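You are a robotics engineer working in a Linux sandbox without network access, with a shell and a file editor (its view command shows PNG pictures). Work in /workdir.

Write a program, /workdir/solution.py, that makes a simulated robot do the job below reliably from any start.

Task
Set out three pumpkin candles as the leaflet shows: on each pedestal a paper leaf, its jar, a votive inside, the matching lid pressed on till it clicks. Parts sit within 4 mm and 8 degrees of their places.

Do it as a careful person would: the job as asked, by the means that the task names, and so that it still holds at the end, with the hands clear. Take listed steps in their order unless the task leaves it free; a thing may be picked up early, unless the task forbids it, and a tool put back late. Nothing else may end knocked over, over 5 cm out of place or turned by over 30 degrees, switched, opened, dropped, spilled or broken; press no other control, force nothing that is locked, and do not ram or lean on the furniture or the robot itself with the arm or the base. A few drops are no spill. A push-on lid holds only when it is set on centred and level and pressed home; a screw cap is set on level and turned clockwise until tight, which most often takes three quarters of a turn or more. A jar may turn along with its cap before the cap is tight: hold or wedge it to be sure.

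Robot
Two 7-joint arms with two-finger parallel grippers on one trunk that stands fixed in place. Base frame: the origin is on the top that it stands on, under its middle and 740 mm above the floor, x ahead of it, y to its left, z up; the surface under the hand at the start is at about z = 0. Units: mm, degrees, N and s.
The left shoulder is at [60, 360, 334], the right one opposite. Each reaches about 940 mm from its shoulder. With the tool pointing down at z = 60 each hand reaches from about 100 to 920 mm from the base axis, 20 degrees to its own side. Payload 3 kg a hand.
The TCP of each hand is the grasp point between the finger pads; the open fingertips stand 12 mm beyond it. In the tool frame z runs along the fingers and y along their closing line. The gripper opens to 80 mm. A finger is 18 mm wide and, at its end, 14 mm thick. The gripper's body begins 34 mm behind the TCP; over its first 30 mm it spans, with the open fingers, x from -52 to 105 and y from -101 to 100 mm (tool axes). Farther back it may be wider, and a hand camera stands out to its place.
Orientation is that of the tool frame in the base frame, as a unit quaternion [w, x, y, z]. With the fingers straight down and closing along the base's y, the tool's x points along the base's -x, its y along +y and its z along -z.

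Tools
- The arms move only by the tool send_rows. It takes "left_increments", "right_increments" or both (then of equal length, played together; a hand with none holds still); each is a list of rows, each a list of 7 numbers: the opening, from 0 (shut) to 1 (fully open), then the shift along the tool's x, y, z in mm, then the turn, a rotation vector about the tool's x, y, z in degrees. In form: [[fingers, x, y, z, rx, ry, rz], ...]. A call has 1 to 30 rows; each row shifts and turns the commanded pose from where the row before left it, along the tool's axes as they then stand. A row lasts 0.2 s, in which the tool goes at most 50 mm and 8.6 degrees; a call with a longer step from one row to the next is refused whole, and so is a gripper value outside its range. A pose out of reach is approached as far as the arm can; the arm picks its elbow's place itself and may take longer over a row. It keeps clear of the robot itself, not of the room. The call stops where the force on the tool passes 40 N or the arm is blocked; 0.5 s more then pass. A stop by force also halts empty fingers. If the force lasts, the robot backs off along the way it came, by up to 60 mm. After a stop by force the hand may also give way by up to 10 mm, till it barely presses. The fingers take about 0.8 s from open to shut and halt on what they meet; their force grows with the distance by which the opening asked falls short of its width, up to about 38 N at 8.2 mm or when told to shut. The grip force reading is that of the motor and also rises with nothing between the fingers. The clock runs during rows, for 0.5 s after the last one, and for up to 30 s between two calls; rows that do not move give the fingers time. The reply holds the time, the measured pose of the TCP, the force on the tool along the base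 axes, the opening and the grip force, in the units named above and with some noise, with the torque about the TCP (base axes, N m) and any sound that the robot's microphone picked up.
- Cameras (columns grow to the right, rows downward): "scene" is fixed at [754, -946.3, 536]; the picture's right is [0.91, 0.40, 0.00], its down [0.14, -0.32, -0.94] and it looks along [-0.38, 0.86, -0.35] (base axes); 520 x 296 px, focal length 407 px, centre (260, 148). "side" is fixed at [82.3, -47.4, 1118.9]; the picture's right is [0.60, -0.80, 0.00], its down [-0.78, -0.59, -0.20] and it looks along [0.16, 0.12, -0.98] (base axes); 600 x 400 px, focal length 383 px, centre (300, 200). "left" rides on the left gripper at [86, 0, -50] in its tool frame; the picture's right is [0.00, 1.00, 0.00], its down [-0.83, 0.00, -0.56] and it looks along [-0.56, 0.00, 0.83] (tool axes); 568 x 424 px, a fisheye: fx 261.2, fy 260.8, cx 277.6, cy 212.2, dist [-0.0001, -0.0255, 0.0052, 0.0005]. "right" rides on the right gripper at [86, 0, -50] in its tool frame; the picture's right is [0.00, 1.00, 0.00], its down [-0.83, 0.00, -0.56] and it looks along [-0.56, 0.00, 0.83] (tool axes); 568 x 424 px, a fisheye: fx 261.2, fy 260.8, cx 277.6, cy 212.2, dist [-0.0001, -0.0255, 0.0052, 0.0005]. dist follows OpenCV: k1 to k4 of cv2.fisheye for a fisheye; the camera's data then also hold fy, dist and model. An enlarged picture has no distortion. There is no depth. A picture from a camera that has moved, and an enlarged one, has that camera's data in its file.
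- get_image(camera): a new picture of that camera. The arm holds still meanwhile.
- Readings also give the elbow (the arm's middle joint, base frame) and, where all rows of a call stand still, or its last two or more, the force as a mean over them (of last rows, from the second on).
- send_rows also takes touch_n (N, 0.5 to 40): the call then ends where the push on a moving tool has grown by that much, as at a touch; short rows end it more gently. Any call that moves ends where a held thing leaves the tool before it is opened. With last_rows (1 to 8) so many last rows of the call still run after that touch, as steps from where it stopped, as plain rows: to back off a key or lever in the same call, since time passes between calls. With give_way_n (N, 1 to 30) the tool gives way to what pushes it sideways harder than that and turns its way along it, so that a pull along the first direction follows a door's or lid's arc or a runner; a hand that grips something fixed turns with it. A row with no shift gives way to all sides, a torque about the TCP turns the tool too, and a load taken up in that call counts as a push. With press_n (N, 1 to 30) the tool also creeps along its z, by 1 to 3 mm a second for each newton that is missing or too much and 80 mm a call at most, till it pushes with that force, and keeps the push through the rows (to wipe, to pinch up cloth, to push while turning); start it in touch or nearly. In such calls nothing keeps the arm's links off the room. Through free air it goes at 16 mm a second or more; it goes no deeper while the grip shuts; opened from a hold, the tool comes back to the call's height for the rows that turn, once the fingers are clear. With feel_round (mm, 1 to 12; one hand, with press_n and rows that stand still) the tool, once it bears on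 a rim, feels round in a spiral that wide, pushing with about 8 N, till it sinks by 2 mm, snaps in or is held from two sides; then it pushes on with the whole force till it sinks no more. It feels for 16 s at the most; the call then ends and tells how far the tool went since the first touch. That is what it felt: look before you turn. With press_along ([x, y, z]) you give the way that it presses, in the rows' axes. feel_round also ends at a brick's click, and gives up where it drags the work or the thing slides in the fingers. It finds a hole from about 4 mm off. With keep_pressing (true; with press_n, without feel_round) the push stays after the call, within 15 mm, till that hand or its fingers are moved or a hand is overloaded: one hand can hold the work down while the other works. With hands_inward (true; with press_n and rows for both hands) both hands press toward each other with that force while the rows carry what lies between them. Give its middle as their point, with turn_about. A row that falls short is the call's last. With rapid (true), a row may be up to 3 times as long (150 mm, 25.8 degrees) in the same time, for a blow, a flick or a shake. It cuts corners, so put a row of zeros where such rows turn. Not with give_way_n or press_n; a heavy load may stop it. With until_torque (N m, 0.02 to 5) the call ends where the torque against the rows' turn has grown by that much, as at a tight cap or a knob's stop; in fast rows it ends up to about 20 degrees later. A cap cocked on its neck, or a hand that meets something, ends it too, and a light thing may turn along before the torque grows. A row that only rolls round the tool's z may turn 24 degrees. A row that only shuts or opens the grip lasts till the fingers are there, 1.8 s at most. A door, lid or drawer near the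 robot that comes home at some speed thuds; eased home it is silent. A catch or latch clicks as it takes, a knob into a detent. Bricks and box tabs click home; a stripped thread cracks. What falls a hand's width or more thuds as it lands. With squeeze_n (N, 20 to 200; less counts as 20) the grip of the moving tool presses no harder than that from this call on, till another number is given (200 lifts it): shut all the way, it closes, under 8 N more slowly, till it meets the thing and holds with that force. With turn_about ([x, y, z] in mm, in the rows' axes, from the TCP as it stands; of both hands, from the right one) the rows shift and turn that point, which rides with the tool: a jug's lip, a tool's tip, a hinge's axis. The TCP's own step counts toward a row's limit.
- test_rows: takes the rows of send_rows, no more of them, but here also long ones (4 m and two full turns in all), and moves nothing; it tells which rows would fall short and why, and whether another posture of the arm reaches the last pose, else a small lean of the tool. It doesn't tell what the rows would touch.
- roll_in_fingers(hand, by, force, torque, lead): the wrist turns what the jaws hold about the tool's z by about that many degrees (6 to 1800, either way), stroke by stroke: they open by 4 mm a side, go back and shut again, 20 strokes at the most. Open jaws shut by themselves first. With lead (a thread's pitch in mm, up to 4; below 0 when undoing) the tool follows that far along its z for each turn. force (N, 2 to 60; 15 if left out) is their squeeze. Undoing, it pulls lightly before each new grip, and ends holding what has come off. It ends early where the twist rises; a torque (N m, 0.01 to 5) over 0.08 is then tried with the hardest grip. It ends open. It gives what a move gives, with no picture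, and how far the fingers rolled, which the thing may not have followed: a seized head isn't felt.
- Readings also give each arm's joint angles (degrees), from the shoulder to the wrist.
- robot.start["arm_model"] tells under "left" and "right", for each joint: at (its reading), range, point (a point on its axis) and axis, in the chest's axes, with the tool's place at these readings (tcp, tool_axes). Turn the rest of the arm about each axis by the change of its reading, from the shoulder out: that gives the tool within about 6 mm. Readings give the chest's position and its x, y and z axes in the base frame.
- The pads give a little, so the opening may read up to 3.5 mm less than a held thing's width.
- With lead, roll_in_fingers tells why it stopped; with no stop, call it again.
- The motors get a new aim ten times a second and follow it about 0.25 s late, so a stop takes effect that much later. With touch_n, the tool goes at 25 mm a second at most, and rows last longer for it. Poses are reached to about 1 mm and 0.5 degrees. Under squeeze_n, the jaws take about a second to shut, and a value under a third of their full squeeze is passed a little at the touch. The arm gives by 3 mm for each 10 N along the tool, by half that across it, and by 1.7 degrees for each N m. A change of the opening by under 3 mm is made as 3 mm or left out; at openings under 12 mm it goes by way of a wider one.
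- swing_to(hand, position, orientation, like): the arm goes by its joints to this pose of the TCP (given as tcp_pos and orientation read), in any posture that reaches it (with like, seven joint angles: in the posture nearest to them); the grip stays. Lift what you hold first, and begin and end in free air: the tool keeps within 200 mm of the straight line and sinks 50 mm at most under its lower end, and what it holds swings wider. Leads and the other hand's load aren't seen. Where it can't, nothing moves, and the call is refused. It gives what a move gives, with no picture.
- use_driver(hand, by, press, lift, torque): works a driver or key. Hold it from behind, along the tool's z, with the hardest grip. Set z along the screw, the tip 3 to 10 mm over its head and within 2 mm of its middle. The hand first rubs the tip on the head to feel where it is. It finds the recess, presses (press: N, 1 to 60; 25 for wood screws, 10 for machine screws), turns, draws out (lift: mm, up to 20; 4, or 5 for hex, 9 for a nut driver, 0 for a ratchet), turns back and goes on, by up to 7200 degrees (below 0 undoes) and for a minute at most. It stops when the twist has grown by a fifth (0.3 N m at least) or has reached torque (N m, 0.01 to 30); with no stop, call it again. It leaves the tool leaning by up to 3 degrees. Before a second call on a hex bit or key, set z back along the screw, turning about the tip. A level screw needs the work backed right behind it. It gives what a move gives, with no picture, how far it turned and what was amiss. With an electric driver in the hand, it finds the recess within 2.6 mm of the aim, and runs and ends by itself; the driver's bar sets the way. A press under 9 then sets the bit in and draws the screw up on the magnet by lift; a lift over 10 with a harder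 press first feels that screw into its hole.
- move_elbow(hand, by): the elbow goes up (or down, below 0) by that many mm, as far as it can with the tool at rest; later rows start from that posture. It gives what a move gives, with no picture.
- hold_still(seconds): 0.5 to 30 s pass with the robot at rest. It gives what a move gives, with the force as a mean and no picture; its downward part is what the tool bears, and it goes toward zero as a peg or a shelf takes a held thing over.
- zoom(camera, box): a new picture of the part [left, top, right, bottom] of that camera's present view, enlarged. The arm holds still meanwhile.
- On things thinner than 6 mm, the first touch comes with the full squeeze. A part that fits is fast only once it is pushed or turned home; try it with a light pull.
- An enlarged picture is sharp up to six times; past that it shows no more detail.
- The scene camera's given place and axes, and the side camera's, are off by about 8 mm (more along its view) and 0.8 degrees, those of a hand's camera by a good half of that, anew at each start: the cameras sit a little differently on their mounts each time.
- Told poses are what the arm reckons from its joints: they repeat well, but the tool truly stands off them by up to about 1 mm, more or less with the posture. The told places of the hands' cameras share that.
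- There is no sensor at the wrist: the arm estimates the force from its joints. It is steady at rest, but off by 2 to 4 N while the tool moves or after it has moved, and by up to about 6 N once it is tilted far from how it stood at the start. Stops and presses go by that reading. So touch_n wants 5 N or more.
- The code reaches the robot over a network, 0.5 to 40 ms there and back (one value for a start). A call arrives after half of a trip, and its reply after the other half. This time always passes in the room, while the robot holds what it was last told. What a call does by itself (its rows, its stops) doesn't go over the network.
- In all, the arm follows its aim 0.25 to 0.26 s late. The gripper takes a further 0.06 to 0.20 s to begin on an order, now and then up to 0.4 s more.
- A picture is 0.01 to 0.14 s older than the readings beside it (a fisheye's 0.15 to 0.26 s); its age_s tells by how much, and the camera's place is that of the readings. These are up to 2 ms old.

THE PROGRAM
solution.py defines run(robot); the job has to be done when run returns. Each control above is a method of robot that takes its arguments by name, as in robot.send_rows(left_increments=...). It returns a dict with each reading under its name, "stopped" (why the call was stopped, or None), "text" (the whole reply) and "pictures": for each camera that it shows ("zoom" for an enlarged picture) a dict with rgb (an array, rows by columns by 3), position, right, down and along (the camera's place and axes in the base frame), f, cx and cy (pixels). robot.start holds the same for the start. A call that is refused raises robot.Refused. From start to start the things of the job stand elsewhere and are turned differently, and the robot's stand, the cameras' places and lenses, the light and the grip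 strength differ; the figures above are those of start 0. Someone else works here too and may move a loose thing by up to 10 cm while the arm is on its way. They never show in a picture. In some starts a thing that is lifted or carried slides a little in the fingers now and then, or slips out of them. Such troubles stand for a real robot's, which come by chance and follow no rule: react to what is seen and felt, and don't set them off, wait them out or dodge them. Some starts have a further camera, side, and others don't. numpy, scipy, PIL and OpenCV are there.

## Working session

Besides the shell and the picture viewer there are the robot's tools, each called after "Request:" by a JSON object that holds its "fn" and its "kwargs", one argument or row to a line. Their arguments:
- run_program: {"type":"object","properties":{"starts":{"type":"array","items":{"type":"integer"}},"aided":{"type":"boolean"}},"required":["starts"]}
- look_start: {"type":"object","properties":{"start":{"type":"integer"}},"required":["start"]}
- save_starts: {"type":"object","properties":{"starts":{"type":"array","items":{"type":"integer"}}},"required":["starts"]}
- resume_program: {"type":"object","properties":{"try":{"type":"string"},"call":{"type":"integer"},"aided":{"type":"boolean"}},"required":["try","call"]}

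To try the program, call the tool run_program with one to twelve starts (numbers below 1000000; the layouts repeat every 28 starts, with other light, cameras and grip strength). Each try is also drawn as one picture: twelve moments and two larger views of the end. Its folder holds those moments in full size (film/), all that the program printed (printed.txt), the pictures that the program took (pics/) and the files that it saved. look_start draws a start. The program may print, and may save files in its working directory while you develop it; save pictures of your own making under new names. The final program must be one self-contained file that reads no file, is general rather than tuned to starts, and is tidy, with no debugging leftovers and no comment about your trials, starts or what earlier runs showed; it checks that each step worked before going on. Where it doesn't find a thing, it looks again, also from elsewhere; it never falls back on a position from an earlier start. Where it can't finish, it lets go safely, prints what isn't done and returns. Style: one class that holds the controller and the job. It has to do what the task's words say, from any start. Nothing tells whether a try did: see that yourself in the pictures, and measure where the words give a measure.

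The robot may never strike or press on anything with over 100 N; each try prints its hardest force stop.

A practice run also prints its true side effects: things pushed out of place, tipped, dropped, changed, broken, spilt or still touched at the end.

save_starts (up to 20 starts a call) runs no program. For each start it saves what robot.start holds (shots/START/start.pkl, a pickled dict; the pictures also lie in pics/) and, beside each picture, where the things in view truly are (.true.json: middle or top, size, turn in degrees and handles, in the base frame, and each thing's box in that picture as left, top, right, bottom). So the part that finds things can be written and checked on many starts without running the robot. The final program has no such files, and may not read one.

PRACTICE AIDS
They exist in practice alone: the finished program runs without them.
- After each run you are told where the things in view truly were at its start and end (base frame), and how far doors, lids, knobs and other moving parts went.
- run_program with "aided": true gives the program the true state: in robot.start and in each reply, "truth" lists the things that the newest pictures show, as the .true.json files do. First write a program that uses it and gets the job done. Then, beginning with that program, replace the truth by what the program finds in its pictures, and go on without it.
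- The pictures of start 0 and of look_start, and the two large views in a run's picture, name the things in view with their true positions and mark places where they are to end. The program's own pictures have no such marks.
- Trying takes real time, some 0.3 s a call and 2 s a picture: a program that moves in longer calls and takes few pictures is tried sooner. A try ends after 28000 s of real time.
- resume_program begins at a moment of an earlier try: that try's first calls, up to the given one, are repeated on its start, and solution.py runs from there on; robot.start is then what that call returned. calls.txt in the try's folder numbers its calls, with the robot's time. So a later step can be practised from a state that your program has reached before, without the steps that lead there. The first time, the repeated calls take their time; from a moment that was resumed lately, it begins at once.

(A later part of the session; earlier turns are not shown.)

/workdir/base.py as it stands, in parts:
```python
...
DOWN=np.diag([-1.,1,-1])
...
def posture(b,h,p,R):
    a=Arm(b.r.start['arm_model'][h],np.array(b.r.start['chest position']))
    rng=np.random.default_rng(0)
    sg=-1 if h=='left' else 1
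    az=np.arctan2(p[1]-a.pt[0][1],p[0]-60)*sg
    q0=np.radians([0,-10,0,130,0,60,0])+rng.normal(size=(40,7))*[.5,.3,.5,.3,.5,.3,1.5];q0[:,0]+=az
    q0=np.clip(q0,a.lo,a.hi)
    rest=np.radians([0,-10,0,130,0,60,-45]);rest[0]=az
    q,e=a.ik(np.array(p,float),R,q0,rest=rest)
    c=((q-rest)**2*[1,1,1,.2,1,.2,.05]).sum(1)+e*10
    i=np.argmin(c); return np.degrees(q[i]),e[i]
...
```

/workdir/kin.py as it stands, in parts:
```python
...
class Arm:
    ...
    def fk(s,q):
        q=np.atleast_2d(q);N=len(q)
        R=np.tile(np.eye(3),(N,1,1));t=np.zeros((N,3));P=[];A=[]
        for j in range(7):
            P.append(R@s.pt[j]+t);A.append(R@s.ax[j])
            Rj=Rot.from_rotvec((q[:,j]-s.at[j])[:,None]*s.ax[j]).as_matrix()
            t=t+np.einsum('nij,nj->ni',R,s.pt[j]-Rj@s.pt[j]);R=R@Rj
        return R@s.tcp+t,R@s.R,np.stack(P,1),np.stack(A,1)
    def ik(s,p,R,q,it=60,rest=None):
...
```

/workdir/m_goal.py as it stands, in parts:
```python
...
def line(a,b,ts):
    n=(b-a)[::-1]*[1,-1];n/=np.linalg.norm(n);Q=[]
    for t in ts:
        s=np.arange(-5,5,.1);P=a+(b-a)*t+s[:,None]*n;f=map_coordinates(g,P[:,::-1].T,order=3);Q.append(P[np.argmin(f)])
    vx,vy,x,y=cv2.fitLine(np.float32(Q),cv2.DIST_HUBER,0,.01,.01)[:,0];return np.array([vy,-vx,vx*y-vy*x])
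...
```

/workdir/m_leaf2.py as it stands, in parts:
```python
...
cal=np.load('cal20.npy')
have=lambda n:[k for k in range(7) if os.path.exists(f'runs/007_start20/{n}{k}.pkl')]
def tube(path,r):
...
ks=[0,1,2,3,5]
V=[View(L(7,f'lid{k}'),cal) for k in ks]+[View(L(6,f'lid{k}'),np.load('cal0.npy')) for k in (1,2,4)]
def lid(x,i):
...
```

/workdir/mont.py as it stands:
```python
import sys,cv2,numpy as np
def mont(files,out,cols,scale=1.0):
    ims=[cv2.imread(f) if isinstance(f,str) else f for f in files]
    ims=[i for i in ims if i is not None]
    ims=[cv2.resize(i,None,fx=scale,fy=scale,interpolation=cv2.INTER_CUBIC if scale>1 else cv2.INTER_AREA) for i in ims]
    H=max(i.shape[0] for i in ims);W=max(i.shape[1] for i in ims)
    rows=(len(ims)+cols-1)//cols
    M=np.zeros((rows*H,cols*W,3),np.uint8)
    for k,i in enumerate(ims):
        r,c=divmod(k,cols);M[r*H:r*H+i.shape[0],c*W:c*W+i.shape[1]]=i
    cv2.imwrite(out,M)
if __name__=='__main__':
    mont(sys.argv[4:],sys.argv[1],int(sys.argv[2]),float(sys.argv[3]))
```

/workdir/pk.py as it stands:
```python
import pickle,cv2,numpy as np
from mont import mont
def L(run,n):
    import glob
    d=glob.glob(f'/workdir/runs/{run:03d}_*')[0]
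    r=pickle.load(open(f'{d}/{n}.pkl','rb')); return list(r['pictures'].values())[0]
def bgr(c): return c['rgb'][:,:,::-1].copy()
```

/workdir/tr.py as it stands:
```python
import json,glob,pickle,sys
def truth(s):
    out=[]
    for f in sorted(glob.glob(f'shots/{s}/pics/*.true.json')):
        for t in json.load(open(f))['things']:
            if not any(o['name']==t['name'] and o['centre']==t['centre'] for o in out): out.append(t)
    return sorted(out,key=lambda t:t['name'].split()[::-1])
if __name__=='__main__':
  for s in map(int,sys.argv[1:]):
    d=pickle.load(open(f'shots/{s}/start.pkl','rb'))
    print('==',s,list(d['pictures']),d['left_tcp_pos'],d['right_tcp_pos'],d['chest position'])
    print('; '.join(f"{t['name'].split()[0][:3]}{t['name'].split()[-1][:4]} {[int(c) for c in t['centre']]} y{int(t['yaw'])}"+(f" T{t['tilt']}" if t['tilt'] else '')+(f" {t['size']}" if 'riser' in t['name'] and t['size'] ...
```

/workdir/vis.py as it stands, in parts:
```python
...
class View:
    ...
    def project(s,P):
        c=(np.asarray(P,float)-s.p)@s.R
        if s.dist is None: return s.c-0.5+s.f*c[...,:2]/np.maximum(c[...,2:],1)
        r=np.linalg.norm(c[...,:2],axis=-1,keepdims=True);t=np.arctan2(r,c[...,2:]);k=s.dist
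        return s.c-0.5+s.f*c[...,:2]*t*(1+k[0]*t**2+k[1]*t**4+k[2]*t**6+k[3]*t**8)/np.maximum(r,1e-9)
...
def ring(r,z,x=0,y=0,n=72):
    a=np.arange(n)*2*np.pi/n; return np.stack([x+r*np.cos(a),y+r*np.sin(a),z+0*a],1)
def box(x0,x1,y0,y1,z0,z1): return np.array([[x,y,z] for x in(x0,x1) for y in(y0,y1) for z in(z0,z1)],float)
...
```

Request:
{"fn": "run_program", "kwargs": {
  "starts": [25],
  "aided": true
}}

```text
start 25: the program ran to its end; ended at 97 s after 100 calls; force stops 0; side effects: none; picture: runs/008_start25/film.png
truly, at the start (base frame, mm): grey candle riser middle [353.0, 203.0, 38.0], turned -87.0 degrees; red maple paper leaf middle [563.0, 531.0, 30.0], turned -174.0 degrees; white pumpkin jar middle [187.0, 308.0, 24.0], turned -128.0 degrees; votive candle middle [538.0, -96.0, 19.0], turned 90.0 degrees; orange oak paper leaf middle [213.0, 459.0, 14.0], turned -81.0 degrees; blue pumpkin jar middle [485.0, 211.0, 24.0], turned 45.0 degrees; votive candle middle [479.0, 9.0, 19.0], turned -129.0 degrees; green birch paper leaf middle [410.0, 527.0, 30.0], turned -90.0 degrees; orange pumpkin jar middle [501.0, 338.0, 24.0], turned -86.0 degrees; votive candle middle [367.0, -326.0, 19.0], turned 86.0 degrees; white jar lid middle [211.0, 203.0, 25.0], turned -179.0 degrees; blue jar lid middle [324.0, -60.0, 25.0], turned 14.0 degrees; orange jar lid middle [231.0, -95.0, 25.0], turned -170.0 degrees; candle leaflet middle [666.0, 166.0, 133.0], turned -87.0 degrees
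truly, at the end (base frame, mm): grey candle riser middle [353.0, 202.0, 38.0], turned -87.0 degrees; red maple paper leaf middle [563.0, 531.0, 30.0], turned -174.0 degrees; white pumpkin jar middle [187.0, 308.0, 24.0], turned -128.0 degrees; votive candle middle [538.0, -96.0, 19.0], turned 90.0 degrees; orange oak paper leaf middle [213.0, 459.0, 14.0], turned -81.0 degrees; blue pumpkin jar middle [361.0, 68.0, 81.0], turned 56.0 degrees; votive candle middle [362.0, 68.0, 82.0], turned -132.0 degrees; green birch paper leaf middle [356.0, 67.0, 70.0], turned -158.0 degrees; orange pumpkin jar middle [501.0, 338.0, 24.0], turned -86.0 degrees; votive candle middle [367.0, -326.0, 19.0], turned 86.0 degrees; white jar lid middle [211.0, 203.0, 25.0], turned -179.0 degrees; blue jar lid middle [361.0, 68.0, 123.0], turned -87.0 degrees; orange jar lid middle [231.0, -95.0, 25.0], turned -170.0 degrees; candle leaflet middle [666.0, 166.0, 133.0], turned -87.0 degrees
 [324.4, -60.5, 185.5] F [0.6, 1.5, -2.1] w 39.8 0.0 66.8 {'head pan, tilt': [21.5, 57.1]}
[324. -60. 116.] [323.8, -60.1, 116.4] F [0.1, 0.7, -0.1] w 39.8 0.1 67.8 {'head pan, tilt': [21.5, 57.1]}
[324. -60.  36.] [324.3, -59.1, 35.3] F [-0.9, -0.2, -0.3] w 39.8 0.1 70.3 {'head pan, tilt': [21.5, 57.1]}
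None [324.3, -59.1, 35.4] F [-0.7, -0.2, -0.7] w 8.6 36.3 71.6 {'head pan, tilt': [21.5, 57.1]}
[324. -60. 216.] [324.6, -60.3, 216.8] F [-0.6, 0.3, -3.0] w 8.6 36.2 74.1 {'head pan, tilt': [21.5, 57.1]}
[360.1  68.2 214.5] [360.6, 67.8, 215.6] F [-0.8, -1.1, -1.6] w 8.6 36.7 78.8 {'head pan, tilt': [21.5, 57.1]}
[360.1  68.2 144.5] [359.2, 67.7, 144.3] F [0.7, 1.1, -1.6] w 8.6 36.3 81.2 {'head pan, tilt': [21.5, 57.1]}
STOP stopped in row 7 (left hand): the force on the tool changed by as much as was asked; the commanded pose now lies on the row's line, as far along as the tool got
[360.1  68.2 129.5] [360.7, 68.3, 134.7] F [-0.4, 0.2, 0.5] w 8.6 35.8 83.2 {'stopped': "stopped in row 7 (left hand): the force on the tool changed by as much as was asked; the commanded pose now lies on the row's line, as far along as the tool got", 'head pan, tilt': [21.5, 57.1], 'stopped in row 7 (left hand)': "the force on the tool changed by as much as was asked; the commanded pose now lies on the row's line, as far along as the tool got"}
   TRUTH [([360.0, 69.0, 124.0], -87.0, 0, [99.0, 150.0])]
None [360.3, 69.1, 134.8] F [-0.6, 0.0, 2.7] w 8.6 35.5 85.2 {'head pan, tilt': [21.5, 57.1]}
None [360.9, 68.5, 134.5] F [-1.9, 1.1, 8.9] w 8.6 36.1 86.1 {'head pan, tilt': [21.5, 57.1]}
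None [361.1, 68.4, 134.5] F [-2.4, 0.2, 11.6] w 8.6 36.1 87.0 {'head pan, tilt': [21.5, 57.1]}
None [361.4, 68.1, 133.6] F [-2.8, 0.6, 14.5] w 8.6 35.7 88.0 {'head pan, tilt': [21.5, 57.1], 'heard': 'snap'}
None [361.6, 68.0, 133.6] F [-4.7, 1.9, 18.7] w 8.6 36.4 89.0 {'head pan, tilt': [21.5, 57.1]}
None [361.6, 67.7, 133.5] F [-4.4, 4.5, 24.4] w 8.6 36.6 89.9 {'head pan, tilt': [21.5, 57.1]}
None [361.7, 67.5, 133.6] F [-4.9, 5.1, 27.7] w 8.6 35.2 90.8 {'head pan, tilt': [21.5, 57.1]}
None [361.8, 67.4, 133.5] F [-5.8, 4.8, 33.8] w 8.6 35.9 91.7 {'head pan, tilt': [21.5, 57.1]}
None [361.9, 67.4, 133.4] F [0.5, -0.4, 0.4] w 39.6 0.2 94.8 {'head pan, tilt': [21.5, 57.1]}
[360.1  68.2 214.5] [358.7, 69.3, 203.9] F [-0.3, 0.3, -3.5] w 39.6 0.0 96.3 {'head pan, tilt': [21.5, 57.1]}
   TRUTH [([361.0, 68.0, 123.0], -87.0, 0, [98.0, 148.0])]
   TRUTH [([361.0, 68.0, 81.0], 56.0, 0, [57.0, 105.0])]
```

```bash
cd /workdir; sed -e "s/'head pan, tilt': \[[^]]*\]//" -e "s/'stopped': .*/STOPPED/" runs/008_start25/printed.txt | head -42 | cut -c1-170; python3 -c "
from pk import *
mont([bgr(L(8,n))[::-1,::-1] for n in 'leaf_a leaf_b leaf_c leaf_e leaf_f leaf_g jar_a jar_c jar_d vot_a vot_c vot_d vot_e lid_a lid_c lid_d lid_e lid_f'.split()],'v/a.png',6,0.55)"; python3 -c "
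import pickle
for s in range(0,12):
    d=pickle.load(open(f'shots/{s}/start.pkl','rb'));print(s,d.get('head pan, tilt'),d['pictures']['scene']['position'],d['pictures']['side']['position'])"
```

```text
[450 300 330] [449.8, 300.5, 330.2] F [0.2, -0.7, -1.1] w 80.1 0.0 1.6 {}
left swing [410. 589. 186.] err [ 0.2  0.8 -0.7] 0.28 like [-41.  -8.   8. 152.   2.  35.  55.] 0.0 q [-39.3, -7.3, 6.2, 151.9, 1.8, 35.4, 55.6] t 3.7 None
[410. 589. 116.] [409.0, 588.3, 116.4] F [-1.0, 0.8, 0.9] w 32.3 0.0 4.6 {}
[410. 589.  36.] [410.2, 589.2, 36.1] F [-0.4, -0.1, -1.2] w 32.3 0.1 7.2 {}
None [410.1, 589.0, 36.1] F [-0.4, -0.1, -1.2] w 3.5 21.5 10.7 {}
[410. 589. 156.] [409.8, 588.5, 155.7] F [0.5, 0.3, -1.7] w 3.5 21.8 13.4 {}
   TRUTH [([410.0, 527.0, 149.0], -90.0, 0, [135.0, 164.0])]
left swing [413.7  91.  156. ] err [0.2 0.  0.4] 0.27 like [ 38.   1.  -1. 148.   0.  31.  60.] 0.0 q [0.3, 0.9, 36.9, 148.1, -0.9, 30.9, 61.0] t 17.4 None
[413.7  91.   82. ] [413.2, 91.0, 81.0] F [0.3, 0.3, 0.5] w 3.5 21.5 19.8 {}
STOP stopped in row 5 (left hand): the force on the tool changed by as much as was asked; the commanded pose now lies on the row's line, as far along as the tool got
[413.7  91.   72. ] [413.3, 90.9, 76.0] F [-0.3, -1.4, 0.2] w 3.5 22.1 21.3 {STOPPED
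None [413.4, 91.0, 76.0] F [-0.2, -1.3, 0.1] w 23.5 0.0 23.4 {}
[413.7  91.  156. ] [413.0, 90.2, 156.6] F [1.2, 1.3, -2.3] w 23.5 0.0 24.9 {}
   TRUTH [([356.0, 67.0, 70.0], -158.0, 0, [56.0, 84.0])]
goal [356.65948614  66.73930763  56.        ]
[485. 211. 182.] [485.8, 212.0, 182.2] F [-1.1, 0.4, -1.5] w 80.1 0.1 27.3 {}
[485. 211. 112.] [484.1, 210.5, 111.9] F [0.6, 0.6, -1.2] w 80.1 0.0 28.2 {}
[485. 211.  32.] [484.9, 210.7, 31.7] F [-0.9, 0.2, 0.0] w 80.1 0.1 30.6 {}
None [484.9, 210.8, 31.6] F [-0.9, 0.3, 0.0] w 58.3 17.7 32.5 {}
[485. 211. 172.] [485.5, 210.8, 171.9] F [0.2, 1.0, -3.4] w 58.3 17.6 34.6 {}
[360.1  68.2 169. ] [359.8, 69.0, 169.2] F [-0.2, 1.3, -2.8] w 58.3 17.8 37.2 {}
[360.1  68.2  95. ] [359.8, 67.7, 94.5] F [0.1, 0.0, -1.5] w 58.3 17.8 39.5 {}
STOP stopped in row 5 (left hand): the force on the tool changed by as much as was asked; the commanded pose now lies on the row's line, as far along as the tool got
[360.1  68.2  85. ] [360.0, 68.1, 88.4] F [-0.3, 1.0, -0.9] w 58.3 17.7 41.0 {STOPPED
None [360.0, 68.0, 88.4] F [0.0, 1.1, -0.7] w 80.1 0.0 42.2 {}
[360.1  68.2 169. ] [359.4, 69.1, 169.3] F [-0.2, -0.3, -2.2] w 80.1 0.1 43.7 {}
   TRUTH [([360.0, 68.0, 81.0], 57.0, 0, [57.0, 105.0])]
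[479.   9. 183.] [480.1, 9.1, 182.4] F [-0.9, 1.4, -1.6] w 56.1 0.0 46.0 {}
[479.   9. 113.] [478.4, 8.7, 114.5] F [-0.9, 0.1, -0.6] w 56.1 0.1 47.0 {}
[479.   9.  33.] [479.0, 9.8, 32.6] F [-0.3, 1.0, -1.1] w 56.1 0.1 49.5 {}
None [479.1, 9.7, 33.0] F [-0.1, 0.9, -0.9] w 35.9 17.5 51.2 {}
[479.   9. 213.] [479.6, 8.4, 212.7] F [-1.1, 0.3, -2.5] w 35.9 21.3 54.3 {}
[360.1  68.2 213.5] [359.8, 68.0, 214.0] F [0.8, 0.4, -2.1] w 35.9 21.5 56.6 {}
[360.1  68.2 143.5] [360.2, 68.3, 143.4] F [-0.1, -0.6, -0.1] w 35.9 21.7 59.0 {}
[360.1  68.2 118.5] [360.2, 68.9, 117.6] F [0.7, -0.1, -0.4] w 35.9 21.1 60.9 {}
None [360.2, 68.9, 117.7] F [0.6, -0.1, 0.0] w 47.7 0.0 62.8 {}
[360.1  68.2 198.5] [359.3, 67.9, 199.5] F [0.3, 0.5, -2.0] w 47.7 0.1 64.4 {}
   TRUTH [([538.0, -96.0, 19.0], 90.0, 0, [0.0, 38.0]), ([360.0, 69.0, 82.0], -132.0, 0, [63.0, 101.0]), ([367.0, -326.0, 19.0], 86.0, 0, [0.0, 38.0])]
[324. -60. 186.] [324.4, -60.5, 185.5] F [0.6, 1.5, -2.1] w 39.8 0.0 66.8 {}
[324. -60. 116.] [323.8, -60.1, 116.4] F [0.1, 0.7, -0.1] w 39.8 0.1 67.8 {}
[324. -60.  36.] [324.3, -59.1, 35.3] F [-0.9, -0.2, -0.3] w 39.8 0.1 70.3 {}
None [324.3, -59.1, 35.4] F [-0.7, -0.2, -0.7] w 8.6 36.3 71.6 {}
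0 None [ 754.  -946.3  536. ] [  82.3  -47.4 1118.9]
1 [18.2, 60.3] [-92.   22.3 887.2] [ 247.3  -19.2 1201.6]
2 None [ 724.3 -699.7  475.5] [  83.6 -136.3 1164.2]
3 None [ 323.8 -919.8  410.9] [  42.8  -38.1 1213.4]
4 [9.8, 61.6] [-91.2  11.9 885.6] [ 193.  -176.8 1516.6]
5 None [ 887.  -518.6  567. ] [  81.9  -85.5 1067.6]
6 None [ 977.4 -589.1  575.7] [  84.3 -213.  1118.4]
7 None [  646.3 -1293.6   626.4] [ -83.7   56.8 1122.2]
8 None [1046.  -528.8  619.1] [   7.9 -144.9 1240.2]
9 None [ 526.6 -684.2  374.1] [   2.9  130.  1126.8]
10 None [  651.6 -1002.9   470.5] [  78.2 -937.2  693.1]
11 None [  706.1 -1075.6   487.5] [ -30.4  -66.6 1112.2]
```

View /workdir/v/a.png

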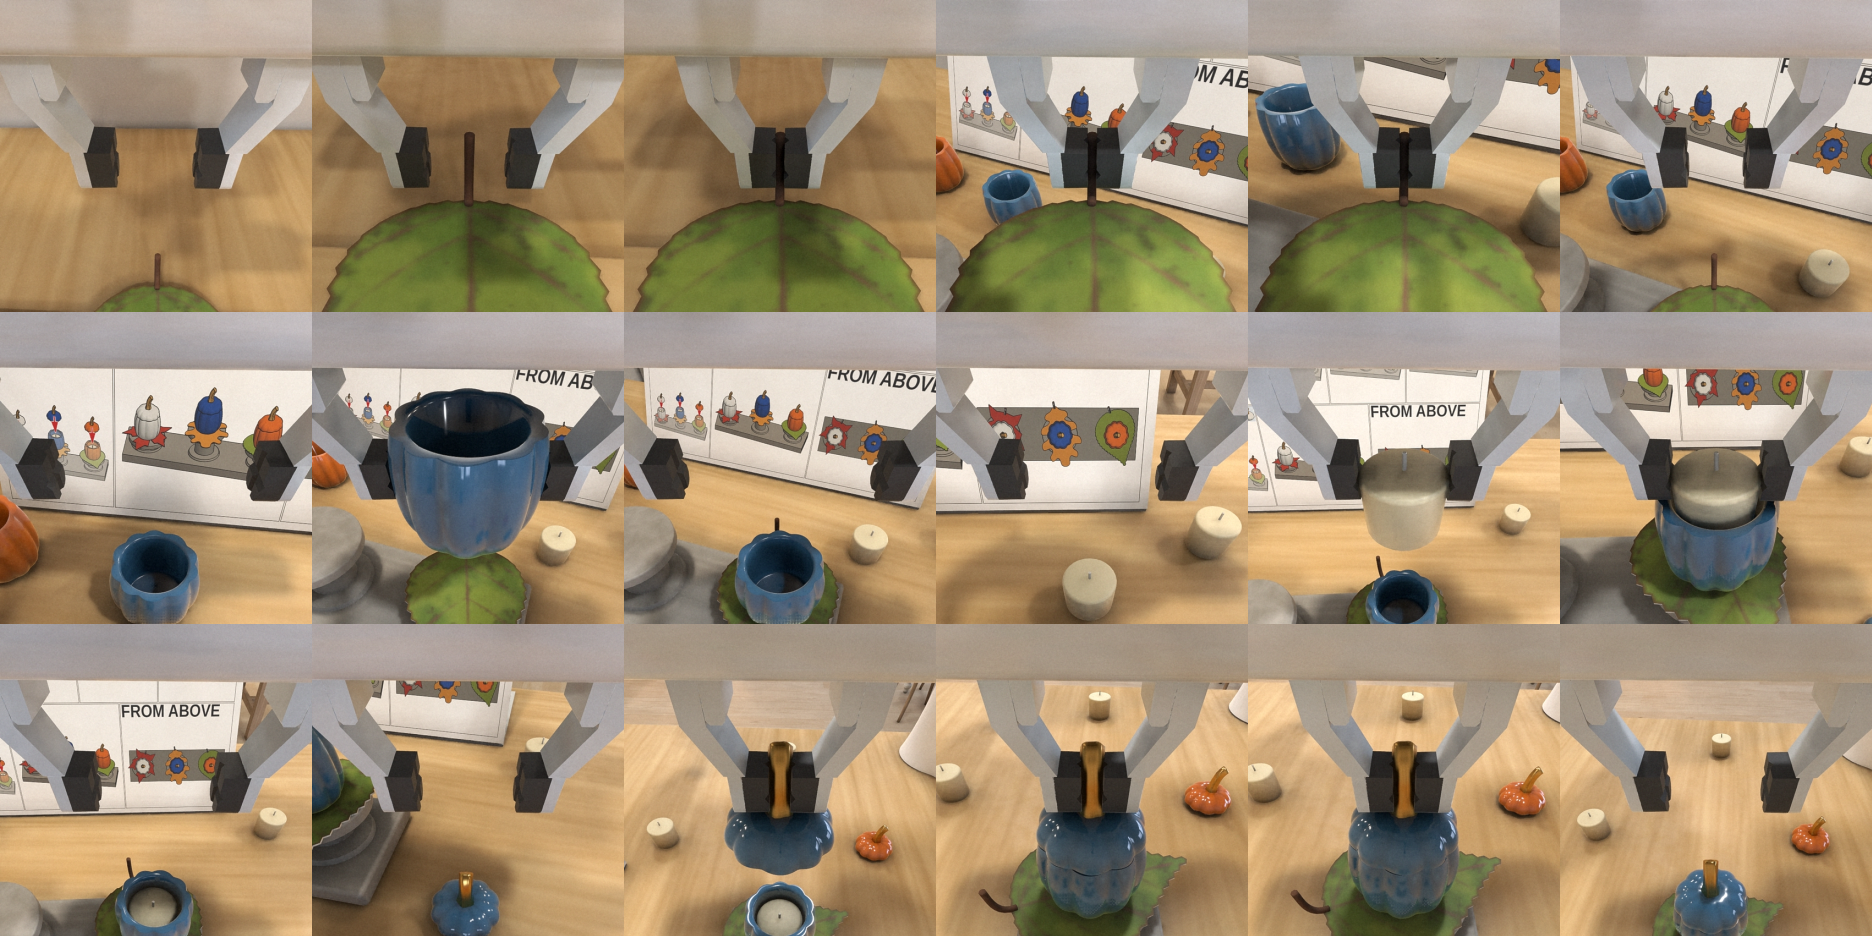

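```bash
cd /workdir; cat > m_env.py <<'E'
from vis import *
from pk import *
import pickle,re
from tr import truth
from kin import Arm
from base import DOWN,Rz
np.set_printoptions(suppress=True,linewidth=200)
cal=np.load('cal0.npy');ims=[]
S=[np.vstack([ring(50,0),ring(50,50)]),box(-110,70,-30,30,85,112),np.vstack([ring(22,110),ring(22,700,-170)])]
for sy in(360,-360): S+=[np.vstack([ring(72,0,60,sy),ring(60,140,60,sy)]),box(-94,60,sy-95,sy+95,0,12),box(-70,60,sy-65,sy+65,0,90)]
for p in (L(6,'pole0z'),L(6,'pole1z'),L(6,'birch4'),L(6,'pole1'),L(5,'r0'),L(5,'r2')):
    v=View(p,cal);im=bgr(p)
    for s in S:
        if ((s-v.p)@v.R[:,2]).min()>10: cv2.polylines(im,[cv2.convexHull(v.project(s).astype(np.int32))],True,(0,255,0))
    ims.append(im)
mont(ims,'v/a.png',3,0.9)
ims=[]
for s in (0,6,7,10,23,9,12,15,17,19,21,26):
    d=pickle.load(open(f'shots/{s}/start.pkl','rb'))
    X,Y=np.meshgrid(np.arange(900,-200,-5.),np.arange(1100,-900,-5.),indexing='ij');acc=None
    for c in('side','scene'):
        v=View(d['pictures'][c]);uv=v.project(np.stack([X,Y,0*X],-1)).astype(np.float32)
        im=cv2.remap(v.rgb[:,:,::-1],uv[...,0],uv[...,1],1).copy()
        acc=im if acc is None else np.where(acc.max(2,keepdims=True)>0,acc,im)
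    for y in range(-800,1200,200): cv2.line(acc,((1100-y)//5,200),((1100-y)//5,220),(0,255,0))
    cv2.putText(acc,str(s),(5,15),0,.5,(0,255,0));ims.append(acc)
mont(ims,'v/b.png',4)
d=pickle.load(open('shots/0/start.pkl','rb'));a=Arm(d['arm_model']['left'],np.array(d['chest position']))
for run in('006_start0','007_start20'):
    prev=None;k=0
    for l in open(f'runs/{run}/printed.txt'):
        m=re.search(r' q (\[[^]]*\])',l)
        if not m or not l.startswith('left'): continue
        q=np.array(eval(m[1]))
        if l.startswith('left go') and prev is not None and k%5==0:
            p0,R0=a.fk(np.radians(prev))[:2];p1,R1=a.fk(np.radians(q))[:2];qq=np.radians(prev)
            for t in np.linspace(0,1,30): qq,e=a.ik(p0[0]*(1-t)+p1[0]*t,R1[0],qq,it=2)
            print(prev,'obs d',(q-prev).round(0),'model-obs',(np.degrees(qq[0])-q).round(1))
        k+=l.startswith('left go');prev=q
E
python3 m_env.py
```

```text
[ -4.6   4.2  -4.2 122.4  -4.5  87.2  -7.4] obs d [ -3.  12.   3.   4.  -1. -17.   2.] model-obs [ 3.1  0.  -3.1  0.   0.8 -0.1 -0.7]
[-29.   -6.6  20.1 159.7  13.2  28.   69. ] obs d [ -0. -19.  -1.  -5.   2.  24.  -1.] model-obs [ 1.2  0.2 -1.2  0.  -0.7 -0.1  0.5]
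[ 42.9   5.   -0.9 122.6   1.3  56.5  11.2] obs d [ -1.  11.   1.   5.   0. -16.  -0.] model-obs [ 0.7  0.  -0.7 -0.   0.3  0.  -0.2]
[  23.1   20.8    6.   122.    26.8   44.5 -121.3] obs d [ -1. -12.  -0.  -3.  -4.  15.   7.] model-obs [ 0.9 -0.  -0.9 -0.   0.1  0.  -0.1]
[-35.2 -17.2   6.5 148.8   2.4  47.3   9.5] obs d [  0.  14.   0.   4.  -2. -18.   1.] model-obs [-0.6 -0.   0.6 -0.   0.1  0.  -0. ]
[ -23.     8.3   -7.6  137.4    2.4   35.3 -172.8] obs d [  0. -12.  -0.  -4.  -3.  15.   2.] model-obs [-0.2  0.   0.2  0.   0.  -0.  -0. ]
[ -55.8   14.2   11.5  106.3    2.7   91.1 -130.6] obs d [  50. -113.  -89.   53.  -66.    4.  -78.] model-obs [-2.8 10.7  1.   0.9  4.9 -9.   1. ]
[  24.7  -19.6  -33.8  168.4  -19.    50.9 -175.7] obs d [ -3. -21.   7.  -8.   2.  28.   2.] model-obs [-0.2  0.1  0.2  0.   0.1 -0.1 -0.1]
[ 21.9  -7.8  -0.1 133.9  11.8  85.9  17.3] obs d [-0.  0. -0. -0.  0.  0.  0.] model-obs [-0.  0.  0. -0.  0.  0. -0.]
[ -4.8 -25.2   7.8 156.    4.4  48.1  -0.7] obs d [ -1.  18.   1.   5.  -2. -22.   2.] model-obs [-0.2 -0.   0.2 -0.   0.1  0.  -0. ]
[  -4.    25.6    8.9  115.1   -6.7   65.7 -180.9] obs d [ -1. -13.   2.  -5.   2.  17.  -2.] model-obs [ 0.6 -0.  -0.6  0.   0.1 -0.  -0.1]
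[-19.1  -4.3   7.9 135.1  -0.2  48.9  78.8] obs d [  0.  11.  -0.   4.  -3. -14.   2.] model-obs [-0.4  0.   0.4 -0.  -0.1  0.   0.1]
[-31.2   4.4   0.1 139.2 -18.1  67.8 -19.4] obs d [  1. -10.  -0.  -4.   2.  14.  -4.] model-obs [-0.5 -0.   0.5  0.   0.  -0.  -0. ]
[-67.  -46.6  56.1 159.2  13.5  55.7  89.3] obs d [-22.  16.  29.   5.  -2. -25.  12.] model-obs [ 0.   0.1 -0.1  0.  -0.2 -0.   0.1]
[ 54.8  13.7  -1.9 132.8   1.8  32.7 -33. ] obs d [ -1. -13.   1.  -4.  -1.  16.   1.] model-obs [ 1.1  0.  -1.1 -0.   0.   0.  -0. ]
[ 70.3 -15.5 -12.5 162.2  26.4  -3.4 -29.7] obs d [-114.  -25.  122.  -15.  105.   36.  -74.] model-obs [ 206.8    0.5 -225.7    9.8  -96.4  -64.5   47.9]
[ 20.2  27.9  -3.5 109.4  11.2  76.3  10.5] obs d [ -0. -11.   0.  -4.  -1.  15.   3.] model-obs [ 0.5  0.  -0.5 -0.   0.1  0.  -0.1]
```

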